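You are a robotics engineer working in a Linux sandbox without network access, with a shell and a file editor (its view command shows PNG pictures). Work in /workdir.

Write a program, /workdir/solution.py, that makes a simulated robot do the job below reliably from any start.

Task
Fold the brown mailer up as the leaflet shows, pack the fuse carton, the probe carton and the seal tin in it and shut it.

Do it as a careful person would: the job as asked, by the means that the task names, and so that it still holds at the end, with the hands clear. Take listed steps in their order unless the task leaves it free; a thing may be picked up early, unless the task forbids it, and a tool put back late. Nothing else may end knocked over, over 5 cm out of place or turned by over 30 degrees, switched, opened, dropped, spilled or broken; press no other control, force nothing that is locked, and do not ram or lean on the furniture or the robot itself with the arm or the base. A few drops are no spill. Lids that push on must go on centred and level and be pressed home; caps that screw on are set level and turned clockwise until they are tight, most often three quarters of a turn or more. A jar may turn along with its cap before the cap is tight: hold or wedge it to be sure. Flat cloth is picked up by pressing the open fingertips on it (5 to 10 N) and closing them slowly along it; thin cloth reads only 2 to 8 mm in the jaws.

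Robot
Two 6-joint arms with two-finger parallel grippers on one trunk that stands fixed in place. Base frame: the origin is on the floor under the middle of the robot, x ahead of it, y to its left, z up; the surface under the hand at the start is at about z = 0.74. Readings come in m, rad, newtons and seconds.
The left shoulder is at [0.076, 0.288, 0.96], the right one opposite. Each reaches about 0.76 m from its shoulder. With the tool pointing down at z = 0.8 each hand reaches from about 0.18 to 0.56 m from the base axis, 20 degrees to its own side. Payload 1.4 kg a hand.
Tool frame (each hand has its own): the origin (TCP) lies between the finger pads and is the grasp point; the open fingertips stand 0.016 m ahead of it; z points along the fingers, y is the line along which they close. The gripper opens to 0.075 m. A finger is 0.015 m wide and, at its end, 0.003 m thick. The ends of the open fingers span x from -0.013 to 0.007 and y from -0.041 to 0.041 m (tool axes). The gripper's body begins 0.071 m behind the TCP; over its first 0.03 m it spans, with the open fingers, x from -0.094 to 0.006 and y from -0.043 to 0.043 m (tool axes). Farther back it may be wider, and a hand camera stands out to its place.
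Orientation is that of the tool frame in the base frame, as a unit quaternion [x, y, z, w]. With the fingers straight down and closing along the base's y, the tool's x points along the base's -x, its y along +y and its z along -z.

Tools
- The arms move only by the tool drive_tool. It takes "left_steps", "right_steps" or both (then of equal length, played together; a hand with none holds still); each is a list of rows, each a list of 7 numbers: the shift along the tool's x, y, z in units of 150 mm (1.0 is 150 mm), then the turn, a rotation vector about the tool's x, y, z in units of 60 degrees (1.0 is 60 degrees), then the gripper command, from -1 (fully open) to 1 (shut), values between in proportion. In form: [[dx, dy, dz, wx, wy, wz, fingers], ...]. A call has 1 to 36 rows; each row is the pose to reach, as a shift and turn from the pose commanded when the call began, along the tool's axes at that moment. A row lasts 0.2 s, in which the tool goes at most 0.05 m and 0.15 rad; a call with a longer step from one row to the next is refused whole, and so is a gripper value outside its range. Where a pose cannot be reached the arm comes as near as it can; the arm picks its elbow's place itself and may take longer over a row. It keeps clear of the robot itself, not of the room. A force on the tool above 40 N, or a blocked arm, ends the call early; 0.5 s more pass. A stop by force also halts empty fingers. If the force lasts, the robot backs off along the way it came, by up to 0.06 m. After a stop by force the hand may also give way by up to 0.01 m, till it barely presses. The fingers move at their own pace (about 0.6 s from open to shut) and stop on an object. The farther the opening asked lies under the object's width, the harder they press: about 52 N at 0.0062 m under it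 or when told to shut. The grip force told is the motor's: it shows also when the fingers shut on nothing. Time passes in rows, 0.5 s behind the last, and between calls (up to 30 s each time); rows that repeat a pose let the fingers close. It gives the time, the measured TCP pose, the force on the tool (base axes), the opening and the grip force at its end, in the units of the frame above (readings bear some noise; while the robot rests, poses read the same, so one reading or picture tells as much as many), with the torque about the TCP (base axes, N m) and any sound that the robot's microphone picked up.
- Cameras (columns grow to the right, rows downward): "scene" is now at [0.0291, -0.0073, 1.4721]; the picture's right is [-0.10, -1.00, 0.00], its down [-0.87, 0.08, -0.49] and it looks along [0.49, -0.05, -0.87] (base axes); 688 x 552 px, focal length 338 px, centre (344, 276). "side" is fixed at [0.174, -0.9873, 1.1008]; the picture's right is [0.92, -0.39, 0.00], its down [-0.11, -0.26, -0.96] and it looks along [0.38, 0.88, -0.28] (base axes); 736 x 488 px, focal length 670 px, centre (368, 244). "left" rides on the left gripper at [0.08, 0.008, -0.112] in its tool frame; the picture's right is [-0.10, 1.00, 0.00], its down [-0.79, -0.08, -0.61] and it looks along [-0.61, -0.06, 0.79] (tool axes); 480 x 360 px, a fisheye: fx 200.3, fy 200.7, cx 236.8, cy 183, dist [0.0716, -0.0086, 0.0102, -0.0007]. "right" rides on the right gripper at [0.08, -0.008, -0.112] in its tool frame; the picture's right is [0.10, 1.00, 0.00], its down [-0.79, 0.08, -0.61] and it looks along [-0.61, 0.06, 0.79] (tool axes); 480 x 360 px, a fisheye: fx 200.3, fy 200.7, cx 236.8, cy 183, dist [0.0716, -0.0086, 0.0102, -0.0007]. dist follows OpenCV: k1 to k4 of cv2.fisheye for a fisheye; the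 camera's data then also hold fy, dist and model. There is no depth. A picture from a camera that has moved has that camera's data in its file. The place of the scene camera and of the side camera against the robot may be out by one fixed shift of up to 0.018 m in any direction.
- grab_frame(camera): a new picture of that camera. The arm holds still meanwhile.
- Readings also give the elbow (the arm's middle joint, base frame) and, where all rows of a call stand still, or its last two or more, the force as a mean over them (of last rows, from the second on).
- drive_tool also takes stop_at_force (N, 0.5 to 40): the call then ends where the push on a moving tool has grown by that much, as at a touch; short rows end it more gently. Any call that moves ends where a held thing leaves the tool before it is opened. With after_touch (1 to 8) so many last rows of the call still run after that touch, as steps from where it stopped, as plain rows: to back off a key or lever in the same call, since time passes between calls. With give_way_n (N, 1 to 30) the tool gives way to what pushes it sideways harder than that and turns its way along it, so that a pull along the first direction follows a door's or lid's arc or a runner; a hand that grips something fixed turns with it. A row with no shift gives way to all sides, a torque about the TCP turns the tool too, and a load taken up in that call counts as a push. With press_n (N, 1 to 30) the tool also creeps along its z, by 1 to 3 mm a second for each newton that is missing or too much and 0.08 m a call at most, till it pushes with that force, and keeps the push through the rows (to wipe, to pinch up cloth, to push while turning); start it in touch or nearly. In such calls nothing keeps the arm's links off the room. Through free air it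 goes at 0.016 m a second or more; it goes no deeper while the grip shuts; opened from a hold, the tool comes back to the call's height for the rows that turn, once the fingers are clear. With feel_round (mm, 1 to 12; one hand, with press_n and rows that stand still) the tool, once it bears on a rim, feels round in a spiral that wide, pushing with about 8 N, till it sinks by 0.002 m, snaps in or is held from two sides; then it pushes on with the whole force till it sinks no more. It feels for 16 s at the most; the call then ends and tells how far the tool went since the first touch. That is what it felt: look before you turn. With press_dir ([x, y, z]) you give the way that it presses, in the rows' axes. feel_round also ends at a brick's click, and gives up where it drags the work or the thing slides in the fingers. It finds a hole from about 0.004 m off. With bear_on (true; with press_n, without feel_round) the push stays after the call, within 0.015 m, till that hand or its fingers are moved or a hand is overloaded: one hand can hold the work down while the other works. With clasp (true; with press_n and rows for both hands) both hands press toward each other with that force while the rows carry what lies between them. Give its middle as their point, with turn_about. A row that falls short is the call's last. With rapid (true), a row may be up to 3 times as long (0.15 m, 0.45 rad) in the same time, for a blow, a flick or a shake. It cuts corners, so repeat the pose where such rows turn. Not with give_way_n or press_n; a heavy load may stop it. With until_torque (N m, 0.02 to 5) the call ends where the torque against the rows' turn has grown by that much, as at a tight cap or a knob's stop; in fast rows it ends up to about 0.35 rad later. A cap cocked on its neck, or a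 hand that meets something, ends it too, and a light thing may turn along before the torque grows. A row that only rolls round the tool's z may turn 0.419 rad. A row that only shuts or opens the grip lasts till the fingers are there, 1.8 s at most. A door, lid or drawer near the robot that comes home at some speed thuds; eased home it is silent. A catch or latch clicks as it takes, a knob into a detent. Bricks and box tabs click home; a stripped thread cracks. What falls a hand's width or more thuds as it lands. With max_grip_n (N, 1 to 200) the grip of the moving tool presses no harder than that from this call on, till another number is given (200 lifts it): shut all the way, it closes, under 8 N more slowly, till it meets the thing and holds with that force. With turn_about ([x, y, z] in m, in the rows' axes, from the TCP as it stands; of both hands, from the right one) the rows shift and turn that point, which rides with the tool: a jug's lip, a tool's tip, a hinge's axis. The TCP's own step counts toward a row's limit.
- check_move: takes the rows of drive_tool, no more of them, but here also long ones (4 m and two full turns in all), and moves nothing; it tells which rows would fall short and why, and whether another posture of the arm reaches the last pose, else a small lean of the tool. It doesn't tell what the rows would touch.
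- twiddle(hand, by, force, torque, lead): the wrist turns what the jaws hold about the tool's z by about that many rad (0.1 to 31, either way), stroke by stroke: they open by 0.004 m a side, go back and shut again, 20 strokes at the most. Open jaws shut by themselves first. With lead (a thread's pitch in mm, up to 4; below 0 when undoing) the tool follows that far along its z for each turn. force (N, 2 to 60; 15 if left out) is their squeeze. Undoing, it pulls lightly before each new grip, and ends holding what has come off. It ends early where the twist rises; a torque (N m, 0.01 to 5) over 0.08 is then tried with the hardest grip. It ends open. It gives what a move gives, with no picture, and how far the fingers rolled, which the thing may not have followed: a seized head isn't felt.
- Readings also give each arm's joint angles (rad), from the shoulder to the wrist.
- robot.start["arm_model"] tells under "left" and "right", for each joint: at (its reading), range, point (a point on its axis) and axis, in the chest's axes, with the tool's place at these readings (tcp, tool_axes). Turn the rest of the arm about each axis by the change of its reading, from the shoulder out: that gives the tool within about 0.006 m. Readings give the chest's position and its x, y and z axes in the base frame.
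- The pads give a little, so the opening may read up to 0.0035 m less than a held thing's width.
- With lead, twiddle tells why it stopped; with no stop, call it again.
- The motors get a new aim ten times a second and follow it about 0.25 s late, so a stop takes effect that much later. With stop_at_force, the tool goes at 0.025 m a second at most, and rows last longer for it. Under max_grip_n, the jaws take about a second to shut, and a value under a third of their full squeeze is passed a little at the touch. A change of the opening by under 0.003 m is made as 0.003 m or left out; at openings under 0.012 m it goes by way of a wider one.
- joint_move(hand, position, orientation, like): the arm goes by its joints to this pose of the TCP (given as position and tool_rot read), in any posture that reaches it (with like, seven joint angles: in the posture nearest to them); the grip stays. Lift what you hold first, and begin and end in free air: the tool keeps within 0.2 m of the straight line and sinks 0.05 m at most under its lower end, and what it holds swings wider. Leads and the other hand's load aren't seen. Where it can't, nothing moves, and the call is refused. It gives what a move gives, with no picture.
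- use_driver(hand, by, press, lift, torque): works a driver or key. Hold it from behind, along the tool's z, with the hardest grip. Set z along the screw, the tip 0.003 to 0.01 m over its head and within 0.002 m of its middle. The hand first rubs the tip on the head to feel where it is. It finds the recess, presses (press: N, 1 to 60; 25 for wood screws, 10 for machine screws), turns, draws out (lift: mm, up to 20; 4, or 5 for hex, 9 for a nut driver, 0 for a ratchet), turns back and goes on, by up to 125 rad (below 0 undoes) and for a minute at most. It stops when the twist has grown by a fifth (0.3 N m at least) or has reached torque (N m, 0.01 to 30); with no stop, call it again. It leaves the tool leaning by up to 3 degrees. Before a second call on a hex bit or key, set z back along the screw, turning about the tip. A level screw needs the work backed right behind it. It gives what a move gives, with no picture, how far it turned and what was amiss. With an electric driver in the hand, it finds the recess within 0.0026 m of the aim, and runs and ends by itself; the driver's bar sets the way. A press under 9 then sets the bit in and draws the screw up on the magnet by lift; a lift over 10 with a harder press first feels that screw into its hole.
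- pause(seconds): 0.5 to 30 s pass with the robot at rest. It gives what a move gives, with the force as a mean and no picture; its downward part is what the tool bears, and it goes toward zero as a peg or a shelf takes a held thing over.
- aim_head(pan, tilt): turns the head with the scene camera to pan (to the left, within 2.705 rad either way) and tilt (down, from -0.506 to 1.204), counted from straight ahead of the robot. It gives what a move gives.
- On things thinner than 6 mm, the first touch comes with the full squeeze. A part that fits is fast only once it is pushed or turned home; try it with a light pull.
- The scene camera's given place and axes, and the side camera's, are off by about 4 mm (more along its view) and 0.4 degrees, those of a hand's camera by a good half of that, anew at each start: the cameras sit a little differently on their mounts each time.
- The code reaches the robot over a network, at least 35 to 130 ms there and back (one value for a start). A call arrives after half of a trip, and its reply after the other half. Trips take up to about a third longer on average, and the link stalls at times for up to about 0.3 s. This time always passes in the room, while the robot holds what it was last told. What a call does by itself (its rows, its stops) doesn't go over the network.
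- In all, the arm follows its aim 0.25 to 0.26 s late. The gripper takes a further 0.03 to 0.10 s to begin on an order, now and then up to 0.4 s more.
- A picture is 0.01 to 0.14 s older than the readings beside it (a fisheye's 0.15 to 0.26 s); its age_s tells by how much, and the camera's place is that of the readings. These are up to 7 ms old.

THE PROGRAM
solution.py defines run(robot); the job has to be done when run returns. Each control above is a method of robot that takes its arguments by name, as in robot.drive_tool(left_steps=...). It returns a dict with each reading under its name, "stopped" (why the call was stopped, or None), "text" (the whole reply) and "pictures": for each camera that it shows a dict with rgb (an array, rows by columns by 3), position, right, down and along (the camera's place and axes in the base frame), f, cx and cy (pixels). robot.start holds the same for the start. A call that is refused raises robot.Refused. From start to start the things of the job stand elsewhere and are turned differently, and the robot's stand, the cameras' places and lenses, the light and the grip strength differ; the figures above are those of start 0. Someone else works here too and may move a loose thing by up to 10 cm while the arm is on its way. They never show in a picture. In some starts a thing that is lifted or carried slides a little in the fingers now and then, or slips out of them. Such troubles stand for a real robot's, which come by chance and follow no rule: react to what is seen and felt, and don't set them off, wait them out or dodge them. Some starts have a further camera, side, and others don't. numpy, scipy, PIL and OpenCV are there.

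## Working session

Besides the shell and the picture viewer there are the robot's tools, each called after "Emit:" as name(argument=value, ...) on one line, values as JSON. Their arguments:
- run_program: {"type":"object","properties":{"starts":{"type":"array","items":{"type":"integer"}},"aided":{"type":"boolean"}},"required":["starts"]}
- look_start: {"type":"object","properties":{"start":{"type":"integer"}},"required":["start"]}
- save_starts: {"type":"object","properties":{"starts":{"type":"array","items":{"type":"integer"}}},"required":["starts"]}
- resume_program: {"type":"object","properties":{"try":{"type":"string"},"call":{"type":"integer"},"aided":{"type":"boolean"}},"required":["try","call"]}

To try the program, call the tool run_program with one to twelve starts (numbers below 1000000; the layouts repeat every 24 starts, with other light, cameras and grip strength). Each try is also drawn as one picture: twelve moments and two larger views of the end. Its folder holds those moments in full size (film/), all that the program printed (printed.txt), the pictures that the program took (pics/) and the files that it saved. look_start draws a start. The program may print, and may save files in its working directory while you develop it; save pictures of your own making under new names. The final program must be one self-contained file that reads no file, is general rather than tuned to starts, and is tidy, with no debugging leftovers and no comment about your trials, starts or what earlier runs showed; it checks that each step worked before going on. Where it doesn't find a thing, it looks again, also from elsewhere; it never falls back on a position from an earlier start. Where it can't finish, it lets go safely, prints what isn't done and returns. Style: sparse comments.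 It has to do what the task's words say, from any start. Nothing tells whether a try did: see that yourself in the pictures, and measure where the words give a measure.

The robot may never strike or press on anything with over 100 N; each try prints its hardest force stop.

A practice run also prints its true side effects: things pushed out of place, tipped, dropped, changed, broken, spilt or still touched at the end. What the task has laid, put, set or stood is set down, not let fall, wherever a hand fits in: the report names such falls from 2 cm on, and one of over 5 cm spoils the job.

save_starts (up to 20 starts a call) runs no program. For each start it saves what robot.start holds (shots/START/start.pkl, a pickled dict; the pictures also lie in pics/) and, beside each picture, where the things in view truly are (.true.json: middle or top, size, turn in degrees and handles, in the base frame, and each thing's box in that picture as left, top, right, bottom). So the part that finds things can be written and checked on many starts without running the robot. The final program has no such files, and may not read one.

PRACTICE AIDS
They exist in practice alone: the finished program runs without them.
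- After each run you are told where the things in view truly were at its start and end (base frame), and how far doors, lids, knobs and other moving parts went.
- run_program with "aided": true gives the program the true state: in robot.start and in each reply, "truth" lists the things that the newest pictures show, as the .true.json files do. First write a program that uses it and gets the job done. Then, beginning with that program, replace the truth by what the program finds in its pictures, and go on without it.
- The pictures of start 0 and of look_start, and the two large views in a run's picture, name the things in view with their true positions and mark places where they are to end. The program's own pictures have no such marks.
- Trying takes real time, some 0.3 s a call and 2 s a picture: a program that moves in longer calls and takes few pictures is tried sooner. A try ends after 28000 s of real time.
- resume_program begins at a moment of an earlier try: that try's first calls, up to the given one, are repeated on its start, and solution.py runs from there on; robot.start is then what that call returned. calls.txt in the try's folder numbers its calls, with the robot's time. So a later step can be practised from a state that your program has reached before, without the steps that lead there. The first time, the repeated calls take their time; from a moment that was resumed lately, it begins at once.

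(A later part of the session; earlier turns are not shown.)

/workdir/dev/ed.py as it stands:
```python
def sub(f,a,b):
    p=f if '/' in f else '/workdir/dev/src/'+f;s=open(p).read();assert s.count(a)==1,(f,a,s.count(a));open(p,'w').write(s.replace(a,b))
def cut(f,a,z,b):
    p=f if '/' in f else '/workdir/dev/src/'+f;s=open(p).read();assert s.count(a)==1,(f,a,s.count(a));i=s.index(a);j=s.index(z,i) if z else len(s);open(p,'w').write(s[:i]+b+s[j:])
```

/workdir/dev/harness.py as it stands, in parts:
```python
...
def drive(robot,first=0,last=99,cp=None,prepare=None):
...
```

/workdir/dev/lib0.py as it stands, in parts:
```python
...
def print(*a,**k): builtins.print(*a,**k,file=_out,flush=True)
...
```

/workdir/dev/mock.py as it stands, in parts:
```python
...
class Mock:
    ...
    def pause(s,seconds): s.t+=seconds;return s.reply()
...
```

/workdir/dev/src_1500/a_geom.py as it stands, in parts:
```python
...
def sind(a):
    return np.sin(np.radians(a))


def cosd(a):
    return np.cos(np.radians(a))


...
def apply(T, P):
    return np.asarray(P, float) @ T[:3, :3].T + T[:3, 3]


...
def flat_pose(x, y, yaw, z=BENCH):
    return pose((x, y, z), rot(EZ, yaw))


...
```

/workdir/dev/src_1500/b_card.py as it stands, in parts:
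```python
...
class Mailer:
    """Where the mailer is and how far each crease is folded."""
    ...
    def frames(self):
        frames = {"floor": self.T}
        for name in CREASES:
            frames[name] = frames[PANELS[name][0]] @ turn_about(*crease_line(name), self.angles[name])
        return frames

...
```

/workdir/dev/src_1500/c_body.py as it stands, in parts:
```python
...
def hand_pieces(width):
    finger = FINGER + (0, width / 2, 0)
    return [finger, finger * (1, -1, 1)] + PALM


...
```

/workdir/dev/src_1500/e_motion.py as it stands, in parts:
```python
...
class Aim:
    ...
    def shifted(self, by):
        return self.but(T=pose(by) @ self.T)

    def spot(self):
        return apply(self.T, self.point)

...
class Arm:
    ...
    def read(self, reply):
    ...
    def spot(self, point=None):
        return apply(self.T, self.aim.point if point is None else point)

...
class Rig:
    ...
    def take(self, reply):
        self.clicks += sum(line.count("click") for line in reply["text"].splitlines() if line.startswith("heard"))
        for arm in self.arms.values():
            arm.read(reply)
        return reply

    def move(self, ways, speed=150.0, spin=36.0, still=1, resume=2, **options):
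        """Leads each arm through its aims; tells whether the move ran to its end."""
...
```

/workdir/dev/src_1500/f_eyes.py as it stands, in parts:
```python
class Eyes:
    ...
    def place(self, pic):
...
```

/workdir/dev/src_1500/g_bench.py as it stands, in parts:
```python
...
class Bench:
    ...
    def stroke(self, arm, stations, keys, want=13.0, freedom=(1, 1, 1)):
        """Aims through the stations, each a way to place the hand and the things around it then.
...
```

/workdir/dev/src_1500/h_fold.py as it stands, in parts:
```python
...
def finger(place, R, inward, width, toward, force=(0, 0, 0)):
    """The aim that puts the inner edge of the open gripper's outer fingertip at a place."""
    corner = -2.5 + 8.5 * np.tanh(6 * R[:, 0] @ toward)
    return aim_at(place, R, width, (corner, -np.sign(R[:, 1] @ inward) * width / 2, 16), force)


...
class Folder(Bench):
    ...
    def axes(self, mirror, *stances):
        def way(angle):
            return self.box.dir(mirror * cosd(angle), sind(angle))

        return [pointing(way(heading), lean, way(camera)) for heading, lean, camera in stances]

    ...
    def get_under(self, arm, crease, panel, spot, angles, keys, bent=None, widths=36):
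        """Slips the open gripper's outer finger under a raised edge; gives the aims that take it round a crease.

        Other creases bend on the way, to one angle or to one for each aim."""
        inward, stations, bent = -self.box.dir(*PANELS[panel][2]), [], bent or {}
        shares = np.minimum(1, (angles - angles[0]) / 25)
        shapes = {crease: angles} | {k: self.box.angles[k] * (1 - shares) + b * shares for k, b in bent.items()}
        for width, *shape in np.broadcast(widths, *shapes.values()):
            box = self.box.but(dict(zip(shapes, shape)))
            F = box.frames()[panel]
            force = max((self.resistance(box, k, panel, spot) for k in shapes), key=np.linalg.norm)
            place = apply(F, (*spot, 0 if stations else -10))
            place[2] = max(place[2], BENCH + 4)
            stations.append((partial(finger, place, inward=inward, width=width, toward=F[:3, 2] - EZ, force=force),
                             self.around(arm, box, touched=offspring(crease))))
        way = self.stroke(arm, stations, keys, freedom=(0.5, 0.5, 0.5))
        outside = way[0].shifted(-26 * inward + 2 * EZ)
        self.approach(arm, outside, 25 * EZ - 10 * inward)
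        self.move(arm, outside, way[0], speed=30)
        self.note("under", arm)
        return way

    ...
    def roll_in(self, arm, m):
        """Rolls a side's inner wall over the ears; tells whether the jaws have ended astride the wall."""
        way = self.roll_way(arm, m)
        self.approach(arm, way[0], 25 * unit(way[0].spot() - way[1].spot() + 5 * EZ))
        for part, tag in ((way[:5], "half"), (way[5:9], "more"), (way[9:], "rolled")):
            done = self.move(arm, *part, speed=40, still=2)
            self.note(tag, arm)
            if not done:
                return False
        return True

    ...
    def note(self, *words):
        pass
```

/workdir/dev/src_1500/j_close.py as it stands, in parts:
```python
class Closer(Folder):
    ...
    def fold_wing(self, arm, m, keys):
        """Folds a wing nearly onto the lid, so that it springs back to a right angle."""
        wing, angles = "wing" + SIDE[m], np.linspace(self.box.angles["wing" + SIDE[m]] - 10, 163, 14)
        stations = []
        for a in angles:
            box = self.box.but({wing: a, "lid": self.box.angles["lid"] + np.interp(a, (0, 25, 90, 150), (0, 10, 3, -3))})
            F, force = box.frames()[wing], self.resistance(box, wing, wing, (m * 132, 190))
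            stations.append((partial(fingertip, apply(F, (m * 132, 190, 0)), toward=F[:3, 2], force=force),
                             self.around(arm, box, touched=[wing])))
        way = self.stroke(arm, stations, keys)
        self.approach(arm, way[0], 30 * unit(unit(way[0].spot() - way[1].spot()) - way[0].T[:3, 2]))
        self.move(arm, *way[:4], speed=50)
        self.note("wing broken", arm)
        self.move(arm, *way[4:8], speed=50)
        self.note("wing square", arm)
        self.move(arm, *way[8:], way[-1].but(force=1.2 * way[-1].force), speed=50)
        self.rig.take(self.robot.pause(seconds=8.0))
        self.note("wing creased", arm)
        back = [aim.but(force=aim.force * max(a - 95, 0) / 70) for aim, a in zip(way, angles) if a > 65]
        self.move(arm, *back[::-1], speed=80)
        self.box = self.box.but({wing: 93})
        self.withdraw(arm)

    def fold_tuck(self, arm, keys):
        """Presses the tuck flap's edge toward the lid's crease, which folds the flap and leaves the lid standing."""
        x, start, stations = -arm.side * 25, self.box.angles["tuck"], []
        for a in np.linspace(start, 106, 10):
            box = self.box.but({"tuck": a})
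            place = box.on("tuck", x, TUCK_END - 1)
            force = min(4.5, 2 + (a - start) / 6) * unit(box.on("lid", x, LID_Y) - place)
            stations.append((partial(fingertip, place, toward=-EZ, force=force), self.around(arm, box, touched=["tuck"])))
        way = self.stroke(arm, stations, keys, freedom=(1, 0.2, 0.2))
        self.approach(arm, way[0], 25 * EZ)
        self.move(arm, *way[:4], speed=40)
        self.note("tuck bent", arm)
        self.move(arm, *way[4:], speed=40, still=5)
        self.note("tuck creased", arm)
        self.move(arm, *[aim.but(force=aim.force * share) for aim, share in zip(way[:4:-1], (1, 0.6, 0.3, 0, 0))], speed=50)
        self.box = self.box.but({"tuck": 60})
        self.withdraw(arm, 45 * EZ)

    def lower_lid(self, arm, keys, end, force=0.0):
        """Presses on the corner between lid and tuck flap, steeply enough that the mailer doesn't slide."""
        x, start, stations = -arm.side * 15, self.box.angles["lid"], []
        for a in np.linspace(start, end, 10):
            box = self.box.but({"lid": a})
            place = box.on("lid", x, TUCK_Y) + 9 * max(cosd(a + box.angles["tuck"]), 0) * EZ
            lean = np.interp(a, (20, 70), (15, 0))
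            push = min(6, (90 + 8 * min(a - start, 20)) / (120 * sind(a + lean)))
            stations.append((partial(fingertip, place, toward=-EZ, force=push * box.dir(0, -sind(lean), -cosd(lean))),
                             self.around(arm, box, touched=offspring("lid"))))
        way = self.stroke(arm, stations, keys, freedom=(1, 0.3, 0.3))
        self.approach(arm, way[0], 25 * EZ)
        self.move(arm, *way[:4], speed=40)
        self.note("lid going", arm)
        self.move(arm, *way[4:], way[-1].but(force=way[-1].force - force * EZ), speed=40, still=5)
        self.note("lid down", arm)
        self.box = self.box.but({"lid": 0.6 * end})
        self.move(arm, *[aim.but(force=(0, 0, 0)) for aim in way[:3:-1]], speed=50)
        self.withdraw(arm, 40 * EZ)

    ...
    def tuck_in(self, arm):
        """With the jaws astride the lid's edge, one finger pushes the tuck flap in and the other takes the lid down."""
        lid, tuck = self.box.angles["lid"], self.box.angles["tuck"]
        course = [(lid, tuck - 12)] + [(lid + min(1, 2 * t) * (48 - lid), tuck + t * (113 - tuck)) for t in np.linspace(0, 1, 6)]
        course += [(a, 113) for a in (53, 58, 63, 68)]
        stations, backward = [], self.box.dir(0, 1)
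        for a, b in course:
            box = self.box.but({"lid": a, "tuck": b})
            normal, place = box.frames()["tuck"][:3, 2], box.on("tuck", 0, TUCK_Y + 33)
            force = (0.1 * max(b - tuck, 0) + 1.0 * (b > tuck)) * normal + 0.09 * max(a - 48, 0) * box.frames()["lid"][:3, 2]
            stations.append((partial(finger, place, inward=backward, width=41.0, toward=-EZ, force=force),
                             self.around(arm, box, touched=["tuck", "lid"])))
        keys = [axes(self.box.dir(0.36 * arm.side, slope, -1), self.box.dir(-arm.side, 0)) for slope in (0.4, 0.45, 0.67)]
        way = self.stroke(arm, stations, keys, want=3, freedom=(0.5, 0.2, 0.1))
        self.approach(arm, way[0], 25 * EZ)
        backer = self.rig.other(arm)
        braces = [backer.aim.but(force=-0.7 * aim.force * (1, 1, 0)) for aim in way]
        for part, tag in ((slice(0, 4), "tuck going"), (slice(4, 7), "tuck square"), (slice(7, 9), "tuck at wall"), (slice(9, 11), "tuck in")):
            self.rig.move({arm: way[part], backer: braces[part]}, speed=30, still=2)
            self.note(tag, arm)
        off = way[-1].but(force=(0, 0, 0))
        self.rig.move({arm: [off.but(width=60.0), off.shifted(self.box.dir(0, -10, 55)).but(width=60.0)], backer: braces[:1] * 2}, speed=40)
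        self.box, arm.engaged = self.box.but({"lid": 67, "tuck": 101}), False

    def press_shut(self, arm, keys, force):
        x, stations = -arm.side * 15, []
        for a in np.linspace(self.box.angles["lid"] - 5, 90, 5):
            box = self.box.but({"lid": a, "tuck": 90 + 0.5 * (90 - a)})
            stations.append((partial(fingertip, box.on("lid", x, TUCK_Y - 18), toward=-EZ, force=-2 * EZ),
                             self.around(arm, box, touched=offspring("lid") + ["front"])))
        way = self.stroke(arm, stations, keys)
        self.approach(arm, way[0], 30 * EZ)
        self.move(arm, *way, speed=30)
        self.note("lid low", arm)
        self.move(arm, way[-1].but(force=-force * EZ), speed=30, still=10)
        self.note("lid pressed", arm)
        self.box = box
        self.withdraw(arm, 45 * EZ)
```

```bash
cd /workdir; sed -n 283,297p dev/src/g_bench.py; sed -n 1,22p dev/src/h_fold.py; cat > /tmp/t1.py <<'EOF'
exec(open('/workdir/dev/env.py').read())
box=Mailer(flat_pose(440,0,-90),{'front':13,'back':80})
class J(Folder):
    def __init__(s): s.box=box
j=J()
for st in [(97,35,-37),(97,35,-60),(97,40,-83),(97,30,-37),(97,25,-37)]:
    R=j.axes(1,st)[0]
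    F=box.frames()['front'];place=apply(F,(69,-116,-10));place[2]=max(place[2],BENCH+4)
    aim=finger(place,R,box.dir(0,1),36,F[:3,2]-EZ)
    B=inv(box.T)
    print(st,'place',apply(B,place).round(1),'point',aim.point.round(1))
    for piece in hand_pieces(36)[:2]:
        print(apply(B@aim.T,piece[:4]).round(1).tolist())
EOF
python3 /tmp/t1.py; grep -h "under [rl]" runs/064_start*/out.txt | awk '{print}' | grep -v "at \[ *[67][0-9]\.[0-9] -1[34]" | cut -c1-120 | head -40
```

```text
        for k, (arm, (_, spot, lean, camera)) in enumerate(zip(arms, holds)):
            aims = self.dragging(arm, [box.at(*spot) for box in boxes], lean, camera)
            ways[arm] = [aim.but(force=8 * box.dir(*0.45 * pull[k], -1)) for aim, box, pull in zip(aims, boxes, forces)]
            self.approach(arm, aims[0], 30 * EZ)
        self.rig.move({arm: [way[0].but(force=-8 * EZ)] for arm, way in ways.items()}, speed=30)
        self.rig.move(ways, speed=70, stop_at_force=20)
        for arm in arms:
            self.note("slid", arm)
        self.rig.move({arm: [arm.aim.shifted((arm.aim.spot() - arm.spot() + arm.aim.force) * (1, 1, 0))] for arm in arms}, speed=40)
        self.box = boxes[-1]
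        ends = {arm: arm.aim.shifted((arm.spot() - arm.aim.spot()) * (1, 1, 0)).but(force=(0, 0, 0)) for arm in arms}
        self.rig.move({arm: [end, end.shifted(40 * EZ)] for arm, end in ends.items()}, speed=80)
        for arm in arms:
            arm.engaged = False
        return True


LIMIT = 140.0
WALLS = ("front", "back")
PALM_EDGE = (3, 0, -58)


def finger(place, R, inward, width, toward, force=(0, 0, 0)):
    """The aim that puts the inner edge of the open gripper's outer fingertip at a place."""
    corner = -2.5 + 8.5 * np.tanh(6 * R[:, 0] @ toward)
    return aim_at(place, R, width, (corner, -np.sign(R[:, 1] @ inward) * width / 2, 16), force)


def rolled(m):
    return {name + SIDE[m]: 90.0 for name in ("outer", "top", "inner", "front_ear", "back_ear")}


class Folder(Bench):
    """The ways of holding, lifting and folding the card.

    A stance gives the hand's heading, its lean from the vertical and the side of its camera, in the mailer's
    frame; mirror is -1 where the mailer's left and right are to be swapped."""
(97, 35, -37) place [  69.  -117.2    4. ] point [-6.4 18.  16. ]
[[65.1, -115.3, 5.6], [63.5, -117.5, 4.3], [79.4, -122.3, -0.4], [77.8, -124.4, -1.8]]
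[[84.5, -89.6, 21.8], [86.1, -87.5, 23.2], [98.8, -96.6, 15.8], [100.4, -94.4, 17.1]]
(97, 35, -60) place [  69.  -117.2    4. ] point [-8.2 18.  16. ]
[[67.5, -115.4, 5.4], [65.0, -116.8, 4.6], [76.8, -126.7, -3.3], [74.3, -128.1, -4.0]]
[[97.6, -98.0, 14.9], [100.1, -96.5, 15.7], [106.8, -109.3, 6.2], [109.3, -107.9, 7.0]]
(97, 40, -83) place [  69.  -117.2    4. ] point [-8.7 18.  16. ]
[[68.8, -115.4, 5.5], [65.8, -115.8, 5.5], [70.4, -128.4, -5.4], [67.4, -128.7, -5.4]]
[[104.5, -111.1, 5.5], [107.5, -110.7, 5.5], [106.1, -124.0, -5.4], [109.1, -123.6, -5.4]]
(97, 30, -37) place [  69.  -117.2    4. ] point [-6.9 18.  16. ]
[[65.6, -115.3, 5.3], [63.9, -117.5, 4.2], [79.7, -123.1, -0.1], [78.0, -125.3, -1.3]]
[[85.6, -88.7, 19.1], [87.3, -86.5, 20.3], [99.7, -96.5, 13.7], [101.3, -94.3, 14.8]]
(97, 25, -37) place [  69.  -117.2    4. ] point [-7.3 18.  16. ]
[[65.9, -115.3, 5.0], [64.2, -117.6, 4.1], [79.9, -123.8, 0.3], [78.2, -126.1, -0.6]]
[[86.5, -88.1, 16.5], [88.2, -85.8, 17.4], [100.4, -96.6, 11.8], [102.1, -94.3, 12.7]]
[222] under r at [  1.3 296.2   4.2] off [ 1.3 -0.1 -0.9] push [-0.3 -0.  -0. ] felt [ 0.3 -0.7  1.1] w 36.5
[368] under r at [222.7  -1.3   3. ] off [-0.6 -1.3 -1. ] push [ 0.1 -0.3 -0.1] felt [-1.9 -0.5  0.1] w 37.0
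[489] under l at [-225.7    0.4    3.3] off [-2.4  0.4 -0.7] push [ 1.1 -0.2 -0.9] felt [ 1.3 -0.9 -0.4] w 36.5
[176] under r at [  0.9 296.2   5.5] off [ 0.9 -0.1  0. ] push [-0.  -0.1 -0.2] felt [ 1.  -0.5  0.5] w 36.0
[322] under r at [224.   -0.3   4.3] off [ 0.7 -0.3  0.5] push [-0.5 -0.4 -0.8] felt [-0.2  1.6  0.9] w 37.7
[443] under l at [-223.3    0.1    4.4] off [-0.1  0.1  0.2] push [ 0.1 -0.  -0.1] felt [ 0.7 -0.2 -1.2] w 37.4
[206] under r at [  2.2 297.2   5.7] off [2.2 0.9 0.2] push [-0.3 -0.7 -0.6] felt [ 1.7 -0.4  0.5] w 37.8
[352] under r at [225.   -1.    5.1] off [ 1.7 -1.   0.9] push [-1.   0.4 -0.9] felt [-1.2 -1.8  0.2] w 37.0
[468] under l at [-224.     0.6    3.1] off [-0.8  0.6 -0.7] push [ 0.1 -0.6  0. ] felt [ 0.6 -0.2  0.8] w 34.7
[221] under r at [  0.7 295.4   5.6] off [ 0.7 -0.8  0. ] push [-0.1  0.4  0.3] felt [ 0.9 -0.8  1.4] w 36.5
[367] under r at [223.   -0.2   4. ] off [-0.3 -0.2 -0.1] push [ 0.  -0.1 -0.2] felt [-1.1 -1.   0.2] w 34.8
[488] under l at [-223.4   -0.9    3.9] off [-0.2 -0.9  0. ] push [ 0.4  0.1 -0.6] felt [ 0.7 -1.1  0.5] w 34.8
[182] under r at [  1.5 295.7   4.9] off [ 1.5 -0.6 -0.2] push [-0.   0.3  0.4] felt [ 1.7 -1.3  0.7] w 36.4
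[328] under r at [223.8  -0.1   4.3] off [ 0.6 -0.1  0.2] push [-0.3  0.1 -0.2] felt [-0.6 -0.7  0.1] w 37.0
[451] under l at [-224.    -0.8    3.9] off [-0.8 -0.8 -0.1] push [ 0.4 -0.3 -0.5] felt [ 1.  -0.6  0.3] w 36.7
[255] under r at [  2.  295.7   4.1] off [ 2.  -0.5 -1.1] push [0.2 0.2 0.3] felt [ 0.4 -0.7  0.9] w 37.8
[401] under r at [224.6  -0.8   3.3] off [ 1.4 -0.8 -0.7] push [-0.6  0.  -0.5] felt [-1.2 -1.1  0.7] w 34.8
[522] under l at [-223.6    0.3    4.2] off [-0.3  0.3  0.2] push [ 0.1 -0.3 -0.2] felt [ 0.2 -0.9  2.6] w 34.8
[213] under r at [  0.8 296.5   5.8] off [ 0.8  0.4 -0.5] push [-0.2 -0.1  0.1] felt [ 0.3 -1.5  0.1] w 38.0
[372] under r at [223.8  -0.8   2.9] off [ 0.5 -0.8 -1.2] push [-0.4  0.2 -0.4] felt [-1.1 -0.9 -0.1] w 34.8
[525] under l at [-222.9   -0.1    5. ] off [ 0.4 -0.1  1.1] push [-0.1 -0.1  0.1] felt [ 0.8 -0.2  0.4] w 36.7
[249] under r at [  1.4 296.2   5.5] off [ 1.4 -0.1  0.2] push [-0.2 -0.1 -0.1] felt [ 1.6 -1.1  1.6] w 36.8
[395] under r at [224.7  -0.5   3.5] off [ 1.4 -0.5 -0.5] push [-0.8  0.3 -0.8] felt [-0.8 -1.4  1.6] w 34.8
[511] under l at [-227.     1.7    4.4] off [-3.7  1.7  0.5] push [ 1.7  0.4 -1.5] felt [ 1.8 -1.7  2.4] w 37.8
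[214] under r at [  1.6 296.6   4.6] off [ 1.6  0.3 -0.3] push [-0.3  0.   0.4] felt [ 0.7 -1.3  0.7] w 36.8
[377] under r at [223.7  -0.7   3.5] off [ 0.4 -0.7 -0.6] push [-0.1 -0.1  0. ] felt [-1.7 -3.2  2.1] w 37.1
[513] under l at [-224.1    1.3    5.4] off [-0.8  1.3  1.5] push [ 0.3 -0.3 -0.4] felt [ 1.1 -1.2  1.5] w 37.0
[202] under r at [  0.4 295.4   5. ] off [ 0.4 -0.8 -0.2] push [ 0.1  0.2 -0. ] felt [ 1.1 -0.3  0.2] w 37.7
[348] under r at [221.7  -0.6   3.2] off [-1.6 -0.6 -1. ] push [ 0.6 -0.1  0.3] felt [-0.8 -0.9  0.7] w 34.8
[468] under l at [-224.2   -0.4    2.4] off [-0.9 -0.4 -1.4] push [ 0.3 -0.3 -0.2] felt [ 0.5 -1.2 -0.2] w 36.7
[213] under r at [  0.8 297.1   5.9] off [ 0.8  0.9 -0.1] push [-0.3 -0.6 -0.7] felt [ 1.6 -0.7  0.5] w 36.7
[359] under r at [224.8   0.2   4.1] off [ 1.6  0.2 -0. ] push [-0.7  0.2 -0.5] felt [-1.8 -1.3 -0.1] w 37.8
[479] under l at [-223.8    0.     4.1] off [-0.5  0.   0.3] push [ 0.2 -0.3 -0.3] felt [1.3 0.3 0.4] w 34.7
[265] under r at [  1.1 297.2   5.5] off [ 1.1  1.  -0.7] push [-0.1 -0.6 -0.5] felt [ 1.4 -1.   1.2] w 36.2
[411] under r at [224.8   0.4   3.7] off [ 1.5  0.4 -0.5] push [-0.6  0.2 -0.5] felt [-1.3 -1.4  1. ] w 36.5
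[545] under l at [-222.6   -0.6    4.7] off [ 0.7 -0.6  0.8] push [-0.3 -0.4  0.2] felt [ 0.5 -0.7  0.5] w 36.5
```

```bash
cd /workdir/dev; cat ed.py; cat > /tmp/e1.py <<'EOF'
exec(open('/workdir/dev/ed.py').read())
sub('j_close.py','''        course += [(a, 113) for a in (53, 58, 63, 68)]''','''        course += [(a, 113) for a in (53, 58, 63, 68, 72)]''')
cut('j_close.py','''        for part, tag in ((slice(0, 4), "tuck going")''','''        self.box, arm.engaged = self.box.but({"lid": 67''','''        onto_lid, lag = self.box.dir(0, -cosd(62), -sind(62)), 0.0
        for part in (slice(0, 7), slice(7, 9), slice(9, 11), slice(11, 12)):
            self.rig.move({arm: [aim.shifted(lag * onto_lid) for aim in way[part]], backer: braces[part]}, speed=30, still=2)
            self.note("tucking", arm)
            lag = np.clip(lag + (way[part][-1].spot() - arm.spot()) @ onto_lid, 0, 18)
        off = arm.aim.but(force=(0, 0, 0))
        self.rig.move({arm: [off.but(width=60.0), off.shifted(self.box.dir(0, -10, 90)).but(width=OPEN)], backer: braces[:1] * 2}, speed=40)
''')
sub('h_fold.py','''        way = self.stroke(arm, stations, keys, freedom=(0.5, 0.5, 0.5))
        outside''','''        way = [above_bench(aim, 2.5) for aim in self.stroke(arm, stations, keys, freedom=(0.5, 0.5, 0.5))]
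        outside''')
sub('h_fold.py','''def rolled(m):''','''def above_bench(aim, clear):
    lowest = apply(aim.T, np.vstack(hand_pieces(aim.width)))[:, 2].min()
    return aim.shifted(max(BENCH + clear - lowest, 0) * EZ)


def rolled(m):''')
EOF
python3 /tmp/e1.py; sed -n 68,96p src/j_close.py; cat mk.sh; cat env.py; cat mock.py | head -70
```

```text
def sub(f,a,b):
    p=f if '/' in f else '/workdir/dev/src/'+f;s=open(p).read();assert s.count(a)==1,(f,a,s.count(a));open(p,'w').write(s.replace(a,b))
def cut(f,a,z,b):
    p=f if '/' in f else '/workdir/dev/src/'+f;s=open(p).read();assert s.count(a)==1,(f,a,s.count(a));i=s.index(a);j=s.index(z,i) if z else len(s);open(p,'w').write(s[:i]+b+s[j:])
        """Lays the fingers against the back wall, just under the lid's crease."""
        place, forward = self.box.at(-arm.side * 8, FLOOR_Y + 3, WALL - 6), self.box.dir(0, -1)
        aim, = self.stroke(arm, [(lambda R: fingertip(place, R, forward), self.around(arm, touched=["back", "lid"]))], keys)
        self.approach(arm, aim, 30 * unit(-forward - aim.T[:3, 2]))
        self.move(arm, aim, speed=30)

    def tuck_in(self, arm):
        """With the jaws astride the lid's edge, one finger pushes the tuck flap in and the other takes the lid down."""
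        lid, tuck = self.box.angles["lid"], self.box.angles["tuck"]
        course = [(lid, tuck - 12)] + [(lid + min(1, 2 * t) * (48 - lid), tuck + t * (113 - tuck)) for t in np.linspace(0, 1, 6)]
        course += [(a, 113) for a in (53, 58, 63, 68, 72)]
        stations, backward = [], self.box.dir(0, 1)
        for a, b in course:
            box = self.box.but({"lid": a, "tuck": b})
            normal, place = box.frames()["tuck"][:3, 2], box.on("tuck", 0, TUCK_Y + 33)
            force = (0.1 * max(b - tuck, 0) + 1.0 * (b > tuck)) * normal + 0.09 * max(a - 48, 0) * box.frames()["lid"][:3, 2]
            stations.append((partial(finger, place, inward=backward, width=41.0, toward=-EZ, force=force),
                             self.around(arm, box, touched=["tuck", "lid"])))
        keys = [axes(self.box.dir(0.36 * arm.side, slope, -1), self.box.dir(-arm.side, 0)) for slope in (0.4, 0.45, 0.67)]
        way = self.stroke(arm, stations, keys, want=3, freedom=(0.5, 0.2, 0.1))
        self.approach(arm, way[0], 25 * EZ)
        backer = self.rig.other(arm)
        braces = [backer.aim.but(force=-0.7 * aim.force * (1, 1, 0)) for aim in way]
        onto_lid, lag = self.box.dir(0, -cosd(62), -sind(62)), 0.0
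        for part in (slice(0, 7), slice(7, 9), slice(9, 11), slice(11, 12)):
            self.rig.move({arm: [aim.shifted(lag * onto_lid) for aim in way[part]], backer: braces[part]}, speed=30, still=2)
            self.note("tucking", arm)
            lag = np.clip(lag + (way[part][-1].spot() - arm.spot()) @ onto_lid, 0, 18)
        off = arm.aim.but(force=(0, 0, 0))
#!/bin/bash
# mock several starts, two at a time
cd /workdir/dev; printf '%s\n' "$@" | xargs -P2 -I{} sh -c 'OMP_NUM_THREADS=1 DOG=400 timeout 420 python3 mock.py {} 2>&1 | grep -v "^stand\|stroke.*room [0-9]" | tail -6 | sed "s/^/{}: /" > /tmp/mk_{}.txt'; for s in "$@"; do cat /tmp/mk_$s.txt; done
import sys,glob,pickle,json,os,time
for _f in sorted(glob.glob('/workdir/dev/src/*.py')): exec(compile(open(_f).read(),_f,'exec'))
np.set_printoptions(precision=1,suppress=True,linewidth=200)
def start(s): return pickle.load(open(f'/workdir/shots/{s}/start.pkl','rb'))
def truth(s):
    T={}
    for f in glob.glob(f'/workdir/shots/{s}/pics/*.true.json'):
        for t in json.load(open(f))['things']: T[t['name']]=t
    return T
SHORT={'front wall':'front','back wall':'back','lid':'lid','tuck flap':'tuck'}
for _s,_t in(('right','+'),('left','-')):
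    for _a,_b in(('front ear','front_ear'),('back ear','back_ear'),('lid wing','wing'),('outer wall','outer'),('wall top','top'),('inner wall','inner')): SHORT[_s+' '+_a]=_b+_t
def true_box(things):
    if isinstance(things,list): things={t['name']:t for t in things}
    b=things['brown mailer'];parts={SHORT[n[13:]]:t for n,t in things.items() if n[13:] in SHORT}
    M=Mailer(np.eye(4),{k:t['now'] for k,t in parts.items()});F=M.frames()
    A=[vec(0,0,1.5)];B=[np.array(b['centre'])*1000]
    for k,t in parts.items():
        if all(a in parts for a in lineage(k)[:-1]) or not any(abs(t['now'])>1 for t in parts.values()):
            pt=crease_line(k)[0].copy()
            if 'ear' in k: pt[1]=96.2*(1 if 'back' in k else -1)
            if 'wing' in k: pt[1]=187.9
            A.append(apply(F[k],pt));B.append(np.array(t['pivot'])*1000)
    A=np.array(A)[:,:2];B=np.array(B)[:,:2];a,c=A-A.mean(0),B-B.mean(0)
    yaw=np.degrees(np.arctan2(np.sum(a[:,0]*c[:,1]-a[:,1]*c[:,0]),np.sum(a*c))) if len(A)>3 else b['yaw']
    t=B.mean(0)-rot(EZ,yaw)[:2,:2]@A.mean(0);M.T=flat_pose(*t,yaw);M.known=set(parts);M.tilt=b['tilt'];return M
def overlay(pic,box,k=2,full=False):
    im=cv2.resize((255*(pic.rgb/255)**.75).astype('u1'),None,fx=k,fy=k,interpolation=cv2.INTER_CUBIC)
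    cs,_=cv2.findContours(cv2.resize(pic.hidden,None,fx=k,fy=k,interpolation=0),cv2.RETR_LIST,cv2.CHAIN_APPROX_SIMPLE);cv2.drawContours(im,cs,-1,(0,160,255),1)
    if box is None: return im
    if full:
        for n,F in box.frames().items(): cv2.polylines(im,[np.round((pic.project(apply(F,RIMS[n][1]))+.5)*k-.5).astype(np.int32)],True,(255,255,0),1)
    P,pa,uv,n,w=outline_points(pic,box.frames())
    if len(P):
        d=find_edges(pic,uv,n,2)
        for p,e in zip(uv,d): cv2.circle(im,tuple(np.round((p+.5)*k-.5).astype(int)),1,(0,255,0) if abs(e)<1.5 else (255,0,0),-1)
    return im
def show(ims,cols=3,name='m'):
    h=max(i.shape[0] for i in ims);w=max(i.shape[1] for i in ims);W=np.zeros((h*((len(ims)+cols-1)//cols),w*cols,3),'u1')
    for i,im in enumerate(ims): W[i//cols*h:i//cols*h+im.shape[0],i%cols*w:i%cols*w+im.shape[1]]=im
    cv2.imwrite(f'/workdir/pics/{name}.png',W[...,::-1])
def read_pose(r,h): return pose(np.array(r[h+'_position'])*1000,Rotation.from_quat(r[h+'_tool_rot']).as_matrix())
# dry run of solution.py against a kinematic stand-in: python3 mock.py START
import sys,os,traceback
D='/tmp/mock'+sys.argv[1];os.makedirs(D,exist_ok=True);os.chdir(D);os.environ.setdefault('DOG','120')
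exec(compile(open(os.environ.get('SOL','/workdir/solution.py')).read(),'solution.py','exec'))
STANDS=json.load(open('/workdir/dev/stands.json'));N=int(sys.argv[1]);_S=STANDS[str(N%24)]
find_stand=lambda pic: flat_pose(*_S[:3])
find_bench=lambda pic: (_S[3],_S[4])
_seat=Folder.seat
def _mock_seat(job,arm,m): _seat(job,arm,m);job.rig.clicks+=2;return True
Folder.seat=_mock_seat
JOBS=[]
_init=Bench.__init__
def _mock_init(job,r): _init(job,r);JOBS.append(job)
Bench.__init__=_mock_init
class Mock:
    class Refused(Exception): pass
    def __init__(s,n):
        s.start=start(n);s.ch={h:Chain(s.start['arm_model'][h],s.start['chest position']) for h in HANDS}
        s.T={h:s.ch[h].tool.copy() for h in HANDS};s.w={h:75 for h in HANDS};s.t=0;s.grip={h:200 for h in HANDS};s.held={};s.items=make_items();T=truth(n);s.box=true_box(T)
        for i in s.items: i.T=flat_pose(*np.array(T[i.name]['centre'][:2])*1000,T[i.name]['yaw'])
        s.mount={h:inv(s.T[h])@Picture(h,s.start['pictures'][h],cast=1).T for h in HANDS}
    def reply(s):
        r={'stopped':None,'text':'time_s: 0','time_s':s.t}
        for h in HANDS:
            q=s.ch[h].ik(s.T[h]);r|={h+'_position':list(s.T[h][:3,3]/1000),h+'_tool_rot':list(Rotation.from_matrix(s.T[h][:3,:3]).as_quat()),h+'_joint angles':list(np.insert(q,2,0)),h+'_width':s.w[h]/1000,h+'_gripper_force':0,h+'_force':[0,0,0],h+'_torque':[0,0,0]}
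        return r
    def drive_tool(s,**a):
        for h in HANDS:
            rows=a.get(h+'_steps')
            if not rows: continue
            assert len(rows)<=36;T0=s.T[h]
            for r in rows:
                T=T0@pose(np.array(r[:3])*150,expm(np.array(r[3:6])*np.pi/3));d,t=gap(T,s.T[h]);assert d<=50 and t<=8.6,(d,t);s.T[h]=T;s.w[h]=(1-r[6])*37.5
            for a_ in [JOBS[-1].rig.arms[h]]*(JOBS[-1].stand is not None):
                d=a_.shape().from_balls(JOBS[-1].standing)
                if d<5: log('NEAR STAND',h,round(d),[f.name for f in traceback.extract_stack() if 'src' in f.filename][-7:-3])
            n=len(rows);s.grip[h]=a.get('max_grip_n',s.grip[h])
            if h in s.held:
                i,rel=s.held[h];i.T=s.T[h]@rel
                if s.w[h]>i.size[1]: del s.held[h];i.T=flat_pose(*i.T[:2,3],yaw_of(i.T))
                else: s.w[h]=i.size[1]-1
            elif s.w[h]<8.4 and any(f.name=='seat' for f in traceback.extract_stack()): s.w[h]=8.4
            elif s.w[h]<1 and s.grip[h]<100:
                s.w[h]=10
                for i in s.items:
                    if np.linalg.norm(i.T[:3,3]-apply(s.T[h],TIP))<35 and s.grip[h]<12: s.held[h]=i,inv(s.T[h])@i.T;s.w[h]=i.size[1]-1
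        s.t+=.2*n+.6;return s.reply()
    def joint_move(s,hand,position,orientation,like): s.T[hand]=pose(np.array(position)*1000,Rotation.from_quat(orientation).as_matrix());return s.reply()
    def pause(s,seconds): s.t+=seconds;return s.reply()
    def aim_head(s,**a): return s.reply()
    def check_move(s,**a): return {'text':'every row is in reach'}
    def grab_frame(s,camera):
        if camera=='side': return {'pictures':{},'truth':None}
        d=dict(s.start['pictures'][camera])
        if camera in HANDS:
            T=s.T[camera]@s.mount[camera];d|=dict(position=T[:3,3]/1000,right=T[:3,0],down=T[:3,1],along=T[:3,2])
        job=JOBS[-1];pic=Picture(camera,d,cast=1);pic.given=pic.T.copy();job.eyes.place(pic);m=draw_mailer(pic,(job.box or s.box).frames())
        rgb=np.where(m[...,None]>0,np.array([190,150,105],'u1'),np.array([70,70,70],'u1'))
        for i,c in zip(s.items,((230,230,230),(220,180,30),(30,90,200))): pic.fill(rgb,cv2.convexHull(pic.project(i.corners()).astype('f4'))[:,0],c)
        d['rgb']=rgb
        return {'pictures':{camera:d},'truth':None}
def _true_q(arm):
    q=arm.chain.ik(arm.aim.T) if hasattr(arm,'aim') else None
    return arm.read_q if q is None else q
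Arm.q=property(_true_q)
_restore=restore
def restore(robot,path):
    job=_restore(robot,path)
    for h,a in job.rig.arms.items(): robot.T[h]=a.commanded.copy();robot.w[h]=a.aim.width
    JOBS.append(job)
```

```bash
cd /workdir/dev; cat > /tmp/e2.py <<'EOF'
exec(open('/workdir/dev/ed.py').read())
cut('j_close.py','''        self.move(arm, *way[:4], speed=50)
        self.note("wing broken"''','''        self.rig.take(self.robot.pause(seconds=8.0))''','''        self.move(arm, *way, way[-1].but(force=1.2 * way[-1].force), speed=40)
''')
sub('j_close.py','''        self.move(arm, *way[:4], speed=40)
        self.note("tuck bent", arm)
        self.move(arm, *way[4:], speed=40, still=5)''','''        self.move(arm, *way, speed=35, still=5)''')
sub('j_close.py','''        self.move(arm, *way[:4], speed=40)
        self.note("lid going", arm)
        self.move(arm, *way[4:], way[-1].but(force=way[-1].force - force * EZ), speed=40, still=5)''','''        self.move(arm, *way, speed=40, still=5)''')
sub('j_close.py','def lower_lid(self, arm, keys, end, force=0.0):','def lower_lid(self, arm, keys, end):')
sub('j_close.py','''        self.move(arm, *way, speed=30)
        self.note("lid low", arm)
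        self.move(arm, way[-1].but(force=-force * EZ), speed=30, still=10)''','''        self.move(arm, *way, way[-1].but(force=-force * EZ), speed=30, still=10)''')
sub('h_fold.py','''        for part, tag in ((way[:5], "half"), (way[5:9], "more"), (way[9:], "rolled")):
            done = self.move(arm, *part, speed=40, still=2)
            self.note(tag, arm)
            if not done:
                return False
        return True''','''        return all(self.move(arm, *part, speed=40, still=2) for part in (way[:5], way[5:9], way[9:]))''')
EOF
python3 /tmp/e2.py; cat > /workdir/solution.py <<'EOF'
exec(open('/workdir/dev/harness.py').read())
def run(robot): drive(robot,12,12,cp='064_start5/cp_12')
EOF
tail -25 mock.py; OMP_NUM_THREADS=1 timeout 300 python3 mock.py 5 2>&1 | tail -30 | cut -c1-200
```

```text
    def check_move(s,**a): return {'text':'every row is in reach'}
    def grab_frame(s,camera):
        if camera=='side': return {'pictures':{},'truth':None}
        d=dict(s.start['pictures'][camera])
        if camera in HANDS:
            T=s.T[camera]@s.mount[camera];d|=dict(position=T[:3,3]/1000,right=T[:3,0],down=T[:3,1],along=T[:3,2])
        job=JOBS[-1];pic=Picture(camera,d,cast=1);pic.given=pic.T.copy();job.eyes.place(pic);m=draw_mailer(pic,(job.box or s.box).frames())
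        rgb=np.where(m[...,None]>0,np.array([190,150,105],'u1'),np.array([70,70,70],'u1'))
        for i,c in zip(s.items,((230,230,230),(220,180,30),(30,90,200))): pic.fill(rgb,cv2.convexHull(pic.project(i.corners()).astype('f4'))[:,0],c)
        d['rgb']=rgb
        return {'pictures':{camera:d},'truth':None}
def _true_q(arm):
    q=arm.chain.ik(arm.aim.T) if hasattr(arm,'aim') else None
    return arm.read_q if q is None else q
Arm.q=property(_true_q)
_restore=restore
def restore(robot,path):
    job=_restore(robot,path)
    for h,a in job.rig.arms.items(): robot.T[h]=a.commanded.copy();robot.w[h]=a.aim.width
    JOBS.append(job)
    for i,j in zip(robot.items,job.items):
        if j.T is not None: i.T=j.T.copy()
    return job
cv2.imwrite=lambda *a:None
t=time.time();run(Mock(N%24));builtins.print(''.join([l[:170].rstrip()+chr(10) for l in open('out.txt') if l[0]!='[' and 'checkpoint' not in l and ('DONE' not in l or os.environ.get('ALL'))][-25:]),'cpu',time.time()-t)
   stroke right room 3 bend 0 [(132, 28, 0), (129, 30, 0), (118, 37, 0)] -> [(132, 28, 0), (128, 31, 0), (118, 37, 0)]
 cpu 14.880134582519531
```

```bash
tail -12 /tmp/mock5/out.txt | cut -c1-160
```

```text
[660] tucking r at [  0.  -45.6 101.6] off [ 0. -0. -0.] push [ 0.2 -0.3  0.6] felt [0. 0. 0.] w 41.0
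[661] tucking r at [  0.  -49.6  82.4] off [ 0.  0. -0.] push [ 0.2 -0.2  0.3] felt [0. 0. 0.] w 41.0
[662] tucking r at [  0.  -50.2  74.5] off [ 0.  0. -0.] push [ 0.1 -0.2  0.1] felt [0. 0. 0.] w 41.0
[663] -- tuck the flap in
[672] fit  m=0.98 s=0.97 n=402 [377.3   3.8 740. ] -90.0 | true [] None lid=67~0(nan) tuck=102~2(nan)
[676] fit  m=0.98 s=0.95 n=385 [376.6   4.6 740. ] -90.0 | true [] None 
[678] lid pressed r at [ 15.8 -38.8  71.9] off [ 0. -0. -0.] push [ 1.  -0.9  2.4] felt [0. 0. 0.] w 0.0
[679] -- press the lid shut
[681] fit  m=0.99 s=0.99 n=195 [376.4   3.9 740. ] -90.0 | true [] None 
[684] fit  m=0.99 s=0.99 n=455 [375.9   4.1 740. ] -90.1 | true [] None lid=88~0(nan)
== checkpoint 13 call 685 t=197
== DONE 12 shutting the lid real 15
```

Emit:
resume_program(try="064_start5", call=595, aided=true)

```text
start 5: the program ran to its end; ended at 1428 s after 120 calls; force stops 0; side effects: none; picture: runs/065_start5/film.png
truly, at the start (base frame, m): brown mailer middle [0.32, -0.07, 0.741], turned -81.0 degrees; fuse carton middle [0.407, 0.237, 0.748], turned 41.0 degrees; brown mailer inside top [0.324, -0.069, 0.743], turned -81.0 degrees; probe carton middle [0.556, 0.205, 0.75], turned -152.0 degrees; seal tin middle [0.392, -0.41, 0.748], turned 14.0 degrees; brown mailer right outer wall middle [0.342, -0.201, 0.741], turned to 0.0 degrees (shut 90.0, open 0.0); brown mailer left outer wall middle [0.299, 0.061, 0.741], turned to 0.0 degrees (shut 90.0, open 0.0); brown mailer left wall top middle [0.293, 0.098, 0.741], turned to 0.0 degrees (shut 90.0, open 0.0); brown mailer right wall top middle [0.348, -0.238, 0.741], turned to 0.0 degrees (shut 90.0, open 0.0); brown mailer left inner wall middle [0.287, 0.134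, 0.741], turned to 0.0 degrees (shut 90.0, open 0.0); brown mailer right inner wall middle [0.354, -0.274, 0.741], turned to 0.0 degrees (shut 90.0, open 0.0); brown mailer left back ear middle [0.393, 0.066, 0.741], turned to 0.0 degrees (shut 90.0, open 0.0); brown mailer right front ear middle [0.247, -0.206, 0.741], turned to -0.0 degrees (shut 90.0, open 0.0); brown mailer right back ear middle [0.433, -0.175, 0.741], turned to 0.0 degrees (shut 90.0, open 0.0); brown mailer left front ear middle [0.207, 0.036, 0.741], turned to -0.0 degrees (shut 90.0, open 0.0); brown mailer front wall middle [0.226, -0.085, 0.741], turned to 0.0 degrees (shut 90.0, open 0.0)
truly, at the end (base frame, m): brown mailer middle [0.374, -0.017, 0.741], turned -79.0 degrees; fuse carton middle [0.376, -0.013, 0.751], turned 3.0 degrees; brown mailer inside top [0.377, -0.017, 0.743], turned -79.0 degrees; probe carton middle [0.362, 0.038, 0.753], turned -171.0 degrees; seal tin middle [0.402, -0.062, 0.751], turned 114.0 degrees
truly, parts that move: brown mailer right outer wall turns from 90 (shut) to 0 (open) degrees: 0 at the start, 0 to 91.3 on the way, 89.6 at the end; brown mailer left outer wall turns from 90 (shut) to 0 (open) degrees: 0 at the start, 0 to 90.4 on the way, 89.6 at the end; brown mailer left wall top turns from 90 (shut) to 0 (open) degrees: 0 at the start, 0 to 98.3 on the way, 93.2 at the end; brown mailer right wall top turns from 90 (shut) to 0 (open) degrees: 0 at the start, -0.1 to 90.1 on the way, 88 at the end; brown mailer left inner wall turns from 90 (shut) to 0 (open) degrees: 0 at the start, 0 to 106.7 on the way, 86.1 at the end; brown mailer right inner wall turns from 90 (shut) to 0 (open) degrees: 0 at the start, -0.1 to 112.7 on the way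, 91.4 at the end; brown mailer left back ear turns from 90 (shut) to 0 (open) degrees: 0 at the start, -1.1 to 143 on the way, 89.6 at the end; brown mailer right front ear turns from 90 (shut) to 0 (open) degrees: -0 at the start, -8 to 142.6 on the way, 89.5 at the end
```

```bash
cd /workdir; ls runs | tail -3; cat runs/065_start5/out.txt | sed -e 's/front_ear[+-]=[0-9-]*//g; s/back_ear[+-]=[0-9-]*//g; s/inner[+-]=[0-9-]*//g; s/outer[+-]=[0-9-]*//g; s/top[+-]=[0-9-]*//g; s/  */ /g' | cut -c1-200
```

```text
064_start6
064_start7
065_start5
[598] fit m=0.78 s=1.00 n=261 [385.5 4.3 740. ] -90.7 | true [371, 6, 741] -90.0 
[603] fit m=0.74 s=1.00 n=236 [382.4 3.9 740. ] -90.6 | true [367, 6, 742] -90.0 
[607] wing creased r at [ 49.9 61.5 136.9] off [ 5.5 12.4 6.6] push [-0.6 2.1 0.7] felt [-0.9 1.6 -0.3] w 0.0
[608] wing creased box [367, 6, 741] -90.0 0 front=90 wing+=157 lid=-7 tuck=17 
[610] -- fold the right wing
[615] fit m=0.97 s=0.97 n=193 [381.2 4.9 740. ] -90.3 | true [367, 6, 741] -90.0 tuck=14~2(nan) wing+=94~1(nan) lid=-1~1(nan)
[618] fit m=0.79 s=0.99 n=278 [381.7 6.1 740. ] -90.2 | true [367, 6, 741] -90.0 
[623] fit m=0.74 s=1.00 n=238 [378.3 6.8 740. ] -90.6 | true [363, 5, 742] -90.0 
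[627] wing creased l at [-49.9 64.7 138.7] off [-5.5 12.1 7.7] push [-0.1 1.3 1.5] felt [ 0.7 1.3 -0.5] w 0.0
[628] wing creased box [364, 6, 741] -90.0 0 front=90 wing-=159 lid=-7 tuck=17 
[630] -- fold the left wing
[635] fit m=0.98 s=0.98 n=190 [377.5 5.4 740. ] -90.8 | true [364, 6, 741] -90.0 tuck=15~3(nan) wing-=94~1(nan) lid=-1~1(nan)
[638] fit m=0.95 s=0.95 n=441 [378.5 5.9 740. ] -90.7 | true [364, 6, 741] -90.0 
[640] tuck creased l at [-26.5 7.4 168.4] off [-1.9 4.3 -6.4] push [-0.3 1.3 -2.8] felt [ 0. 1.1 -2.9] w 0.0
[641] tuck creased box [364, 6, 743] -90.0 1 tuck=113 wing-=95 lid=1 wing+=93 back=89 front=90 
[643] -- fold the tuck flap
[645] fit m=0.95 s=0.94 n=474 [380.2 7.5 740. ] -91.1 | true [365, 7, 741] -91.0 tuck=58~1(60) lid=0~0(0)
[648] fit m=0.92 s=0.96 n=459 [380.5 7.1 740. ] -90.9 | true [365, 7, 741] -91.0 
[650] lid down l at [-17. -50.6 96.8] off [-1.4 3. -4.2] push [-0.5 -0.7 -0.8] felt [-0.1 -0.9 -1.7] w 0.0
[651] lid down box [365, 6, 741] -91.0 0 tuck=60 lid=76 front=90 wing-=95 wing+=93 back=91
[655] fit m=0.96 s=0.95 n=428 [379.1 7. 740. ] -91.0 | true [365, 6, 741] -91.0 lid=43~0(42) tuck=61~1(60)
[658] fit m=0.98 s=0.97 n=380 [380. 6.7 740. ] -91.4 | true [365, 6, 741] -91.0 
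 stroke right room 3 bend 0 [(132, 28, 0), (129, 30, 0), (118, 37, 0)] -> [(132, 28, 0), (128, 31, 0), (118, 37, 0)]
[663] tucking r at [ 0.3 -32.2 120.7] off [0.3 6.2 0.9] push [ 0. 4.8 -1.3] felt [-0.7 5.2 -3.2] w 41.0
[664] tucking box [366, 6, 741] -91.0 0 tuck=127 back=90 lid=48 wing-=95 wing+=93 front=90 
[665] tucking r at [ -0.3 -35.1 103.5] off [-0.3 12.3 5.2] push [0.5 2.8 0.2] felt [ 0.5 2.3 -2.3] w 41.0
[666] tucking box [365, 6, 741] -91.0 0 tuck=130 back=90 lid=53 wing-=95 wing+=93 front=90 
[667] tucking r at [ -0.3 -37.8 82.9] off [-0.3 16.6 9.7] push [-0. 2.3 -1.3] felt [ 0.5 2.3 -2.7] w 41.0
[668] tucking box [365, 6, 741] -90.0 0 tuck=130 lid=61 back=90 front=90 wing-=95 wing+=93 
[669] tucking r at [ -0.7 -37.7 73.9] off [-0.7 20.2 13.8] push [-0.6 2.4 -2.8] felt [-0.3 2.6 -3.7] w 41.0
[670] tucking box [365, 6, 741] -90.0 0 tuck=131 lid=66 back=91 front=90 wing-=95 wing+=93 
[671] -- tuck the flap in
[680] fit m=0.99 s=0.97 n=431 [388.9 -15.8 740. ] -79.9 | true [375, -16, 741] -79.0 lid=42~0(41) tuck=74~1(76)
[684] fit m=0.98 s=0.97 n=372 [389.7 -16. 740. ] -79.7 | true [375, -16, 741] -79.0 
 stroke right room 3 bend 0 [(132, 28, 0), (129, 30, 0), (118, 37, 0)] -> [(132, 28, 0), (128, 31, 0), (118, 37, 0)]
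[689] tucking r at [ 1.4 -32. 122. ] off [1.4 6.4 2.2] push [-0.2 3.4 -1.2] felt [ 0.5 3.4 -2.4] w 40.5
[690] tucking box [375, -17, 741] -79.0 0 tuck=126 back=90 lid=46 wing-=95 wing+=93 front=89 
[691] tucking r at [ -0.1 -38.8 102.4] off [-0.1 9.1 5.2] push [-0.4 3.4 -1.8] felt [ 0.2 1.7 -2.1] w 40.5
[692] tucking box [375, -17, 741] -79.0 0 tuck=126 back=90 lid=55 front=89 wing-=95 wing+=93 
[693] tucking r at [ -1.1 -42.4 83.7] off [-1.1 11.3 9.1] push [-0.5 3.2 -2.8] felt [-0.1 2.2 -3.1] w 40.8
[694] tucking box [375, -17, 741] -79.0 0 tuck=125 back=90 lid=62 front=89 wing-=95 wing+=93 
[695] tucking r at [ -1.2 -41.6 75.5] off [-1.2 14.9 12.8] push [-1. 3.4 -3.5] felt [-0.7 2.5 -3.7] w 41.0
[696] tucking box [375, -17, 741] -79.0 0 tuck=126 lid=67 back=90 front=89 wing-=95 wing+=93 
[697] -- tuck the flap in
[701] fit m=0.98 s=1.00 n=291 [389.2 -13.9 740. ] -79.5 | true [375, -16, 741] -79.0 lid=61~0(60) tuck=103~1(104)
[705] fit m=0.97 s=0.96 n=393 [387.6 -16.7 740. ] -79.9 | true [375, -16, 741] -79.0 
[707] lid pressed r at [ 14.6 -36.7 68.4] off [ 1.7 0.6 -3.6] push [ 1.1 -1.9 -6.7] felt [ -0.4 0.4 -10.5] w 0.0
[708] lid pressed box [374, -17, 741] -79.0 0 lid=91 tuck=88 front=89 wing+=93 back=91 wing-=95
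[709] -- press the lid shut
[711] fit m=0.96 s=0.96 n=206 [386.6 -17.1 740. ] -79.3 | true [374, -17, 741] -79.0 
[714] fit m=0.97 s=0.96 n=464 [386.8 -16.4 740. ] -79.6 | true [374, -17, 741] -79.0 lid=88~0(91)
== checkpoint 13 call 715 t=1428
== DONE 12 shutting the lid real 401
```

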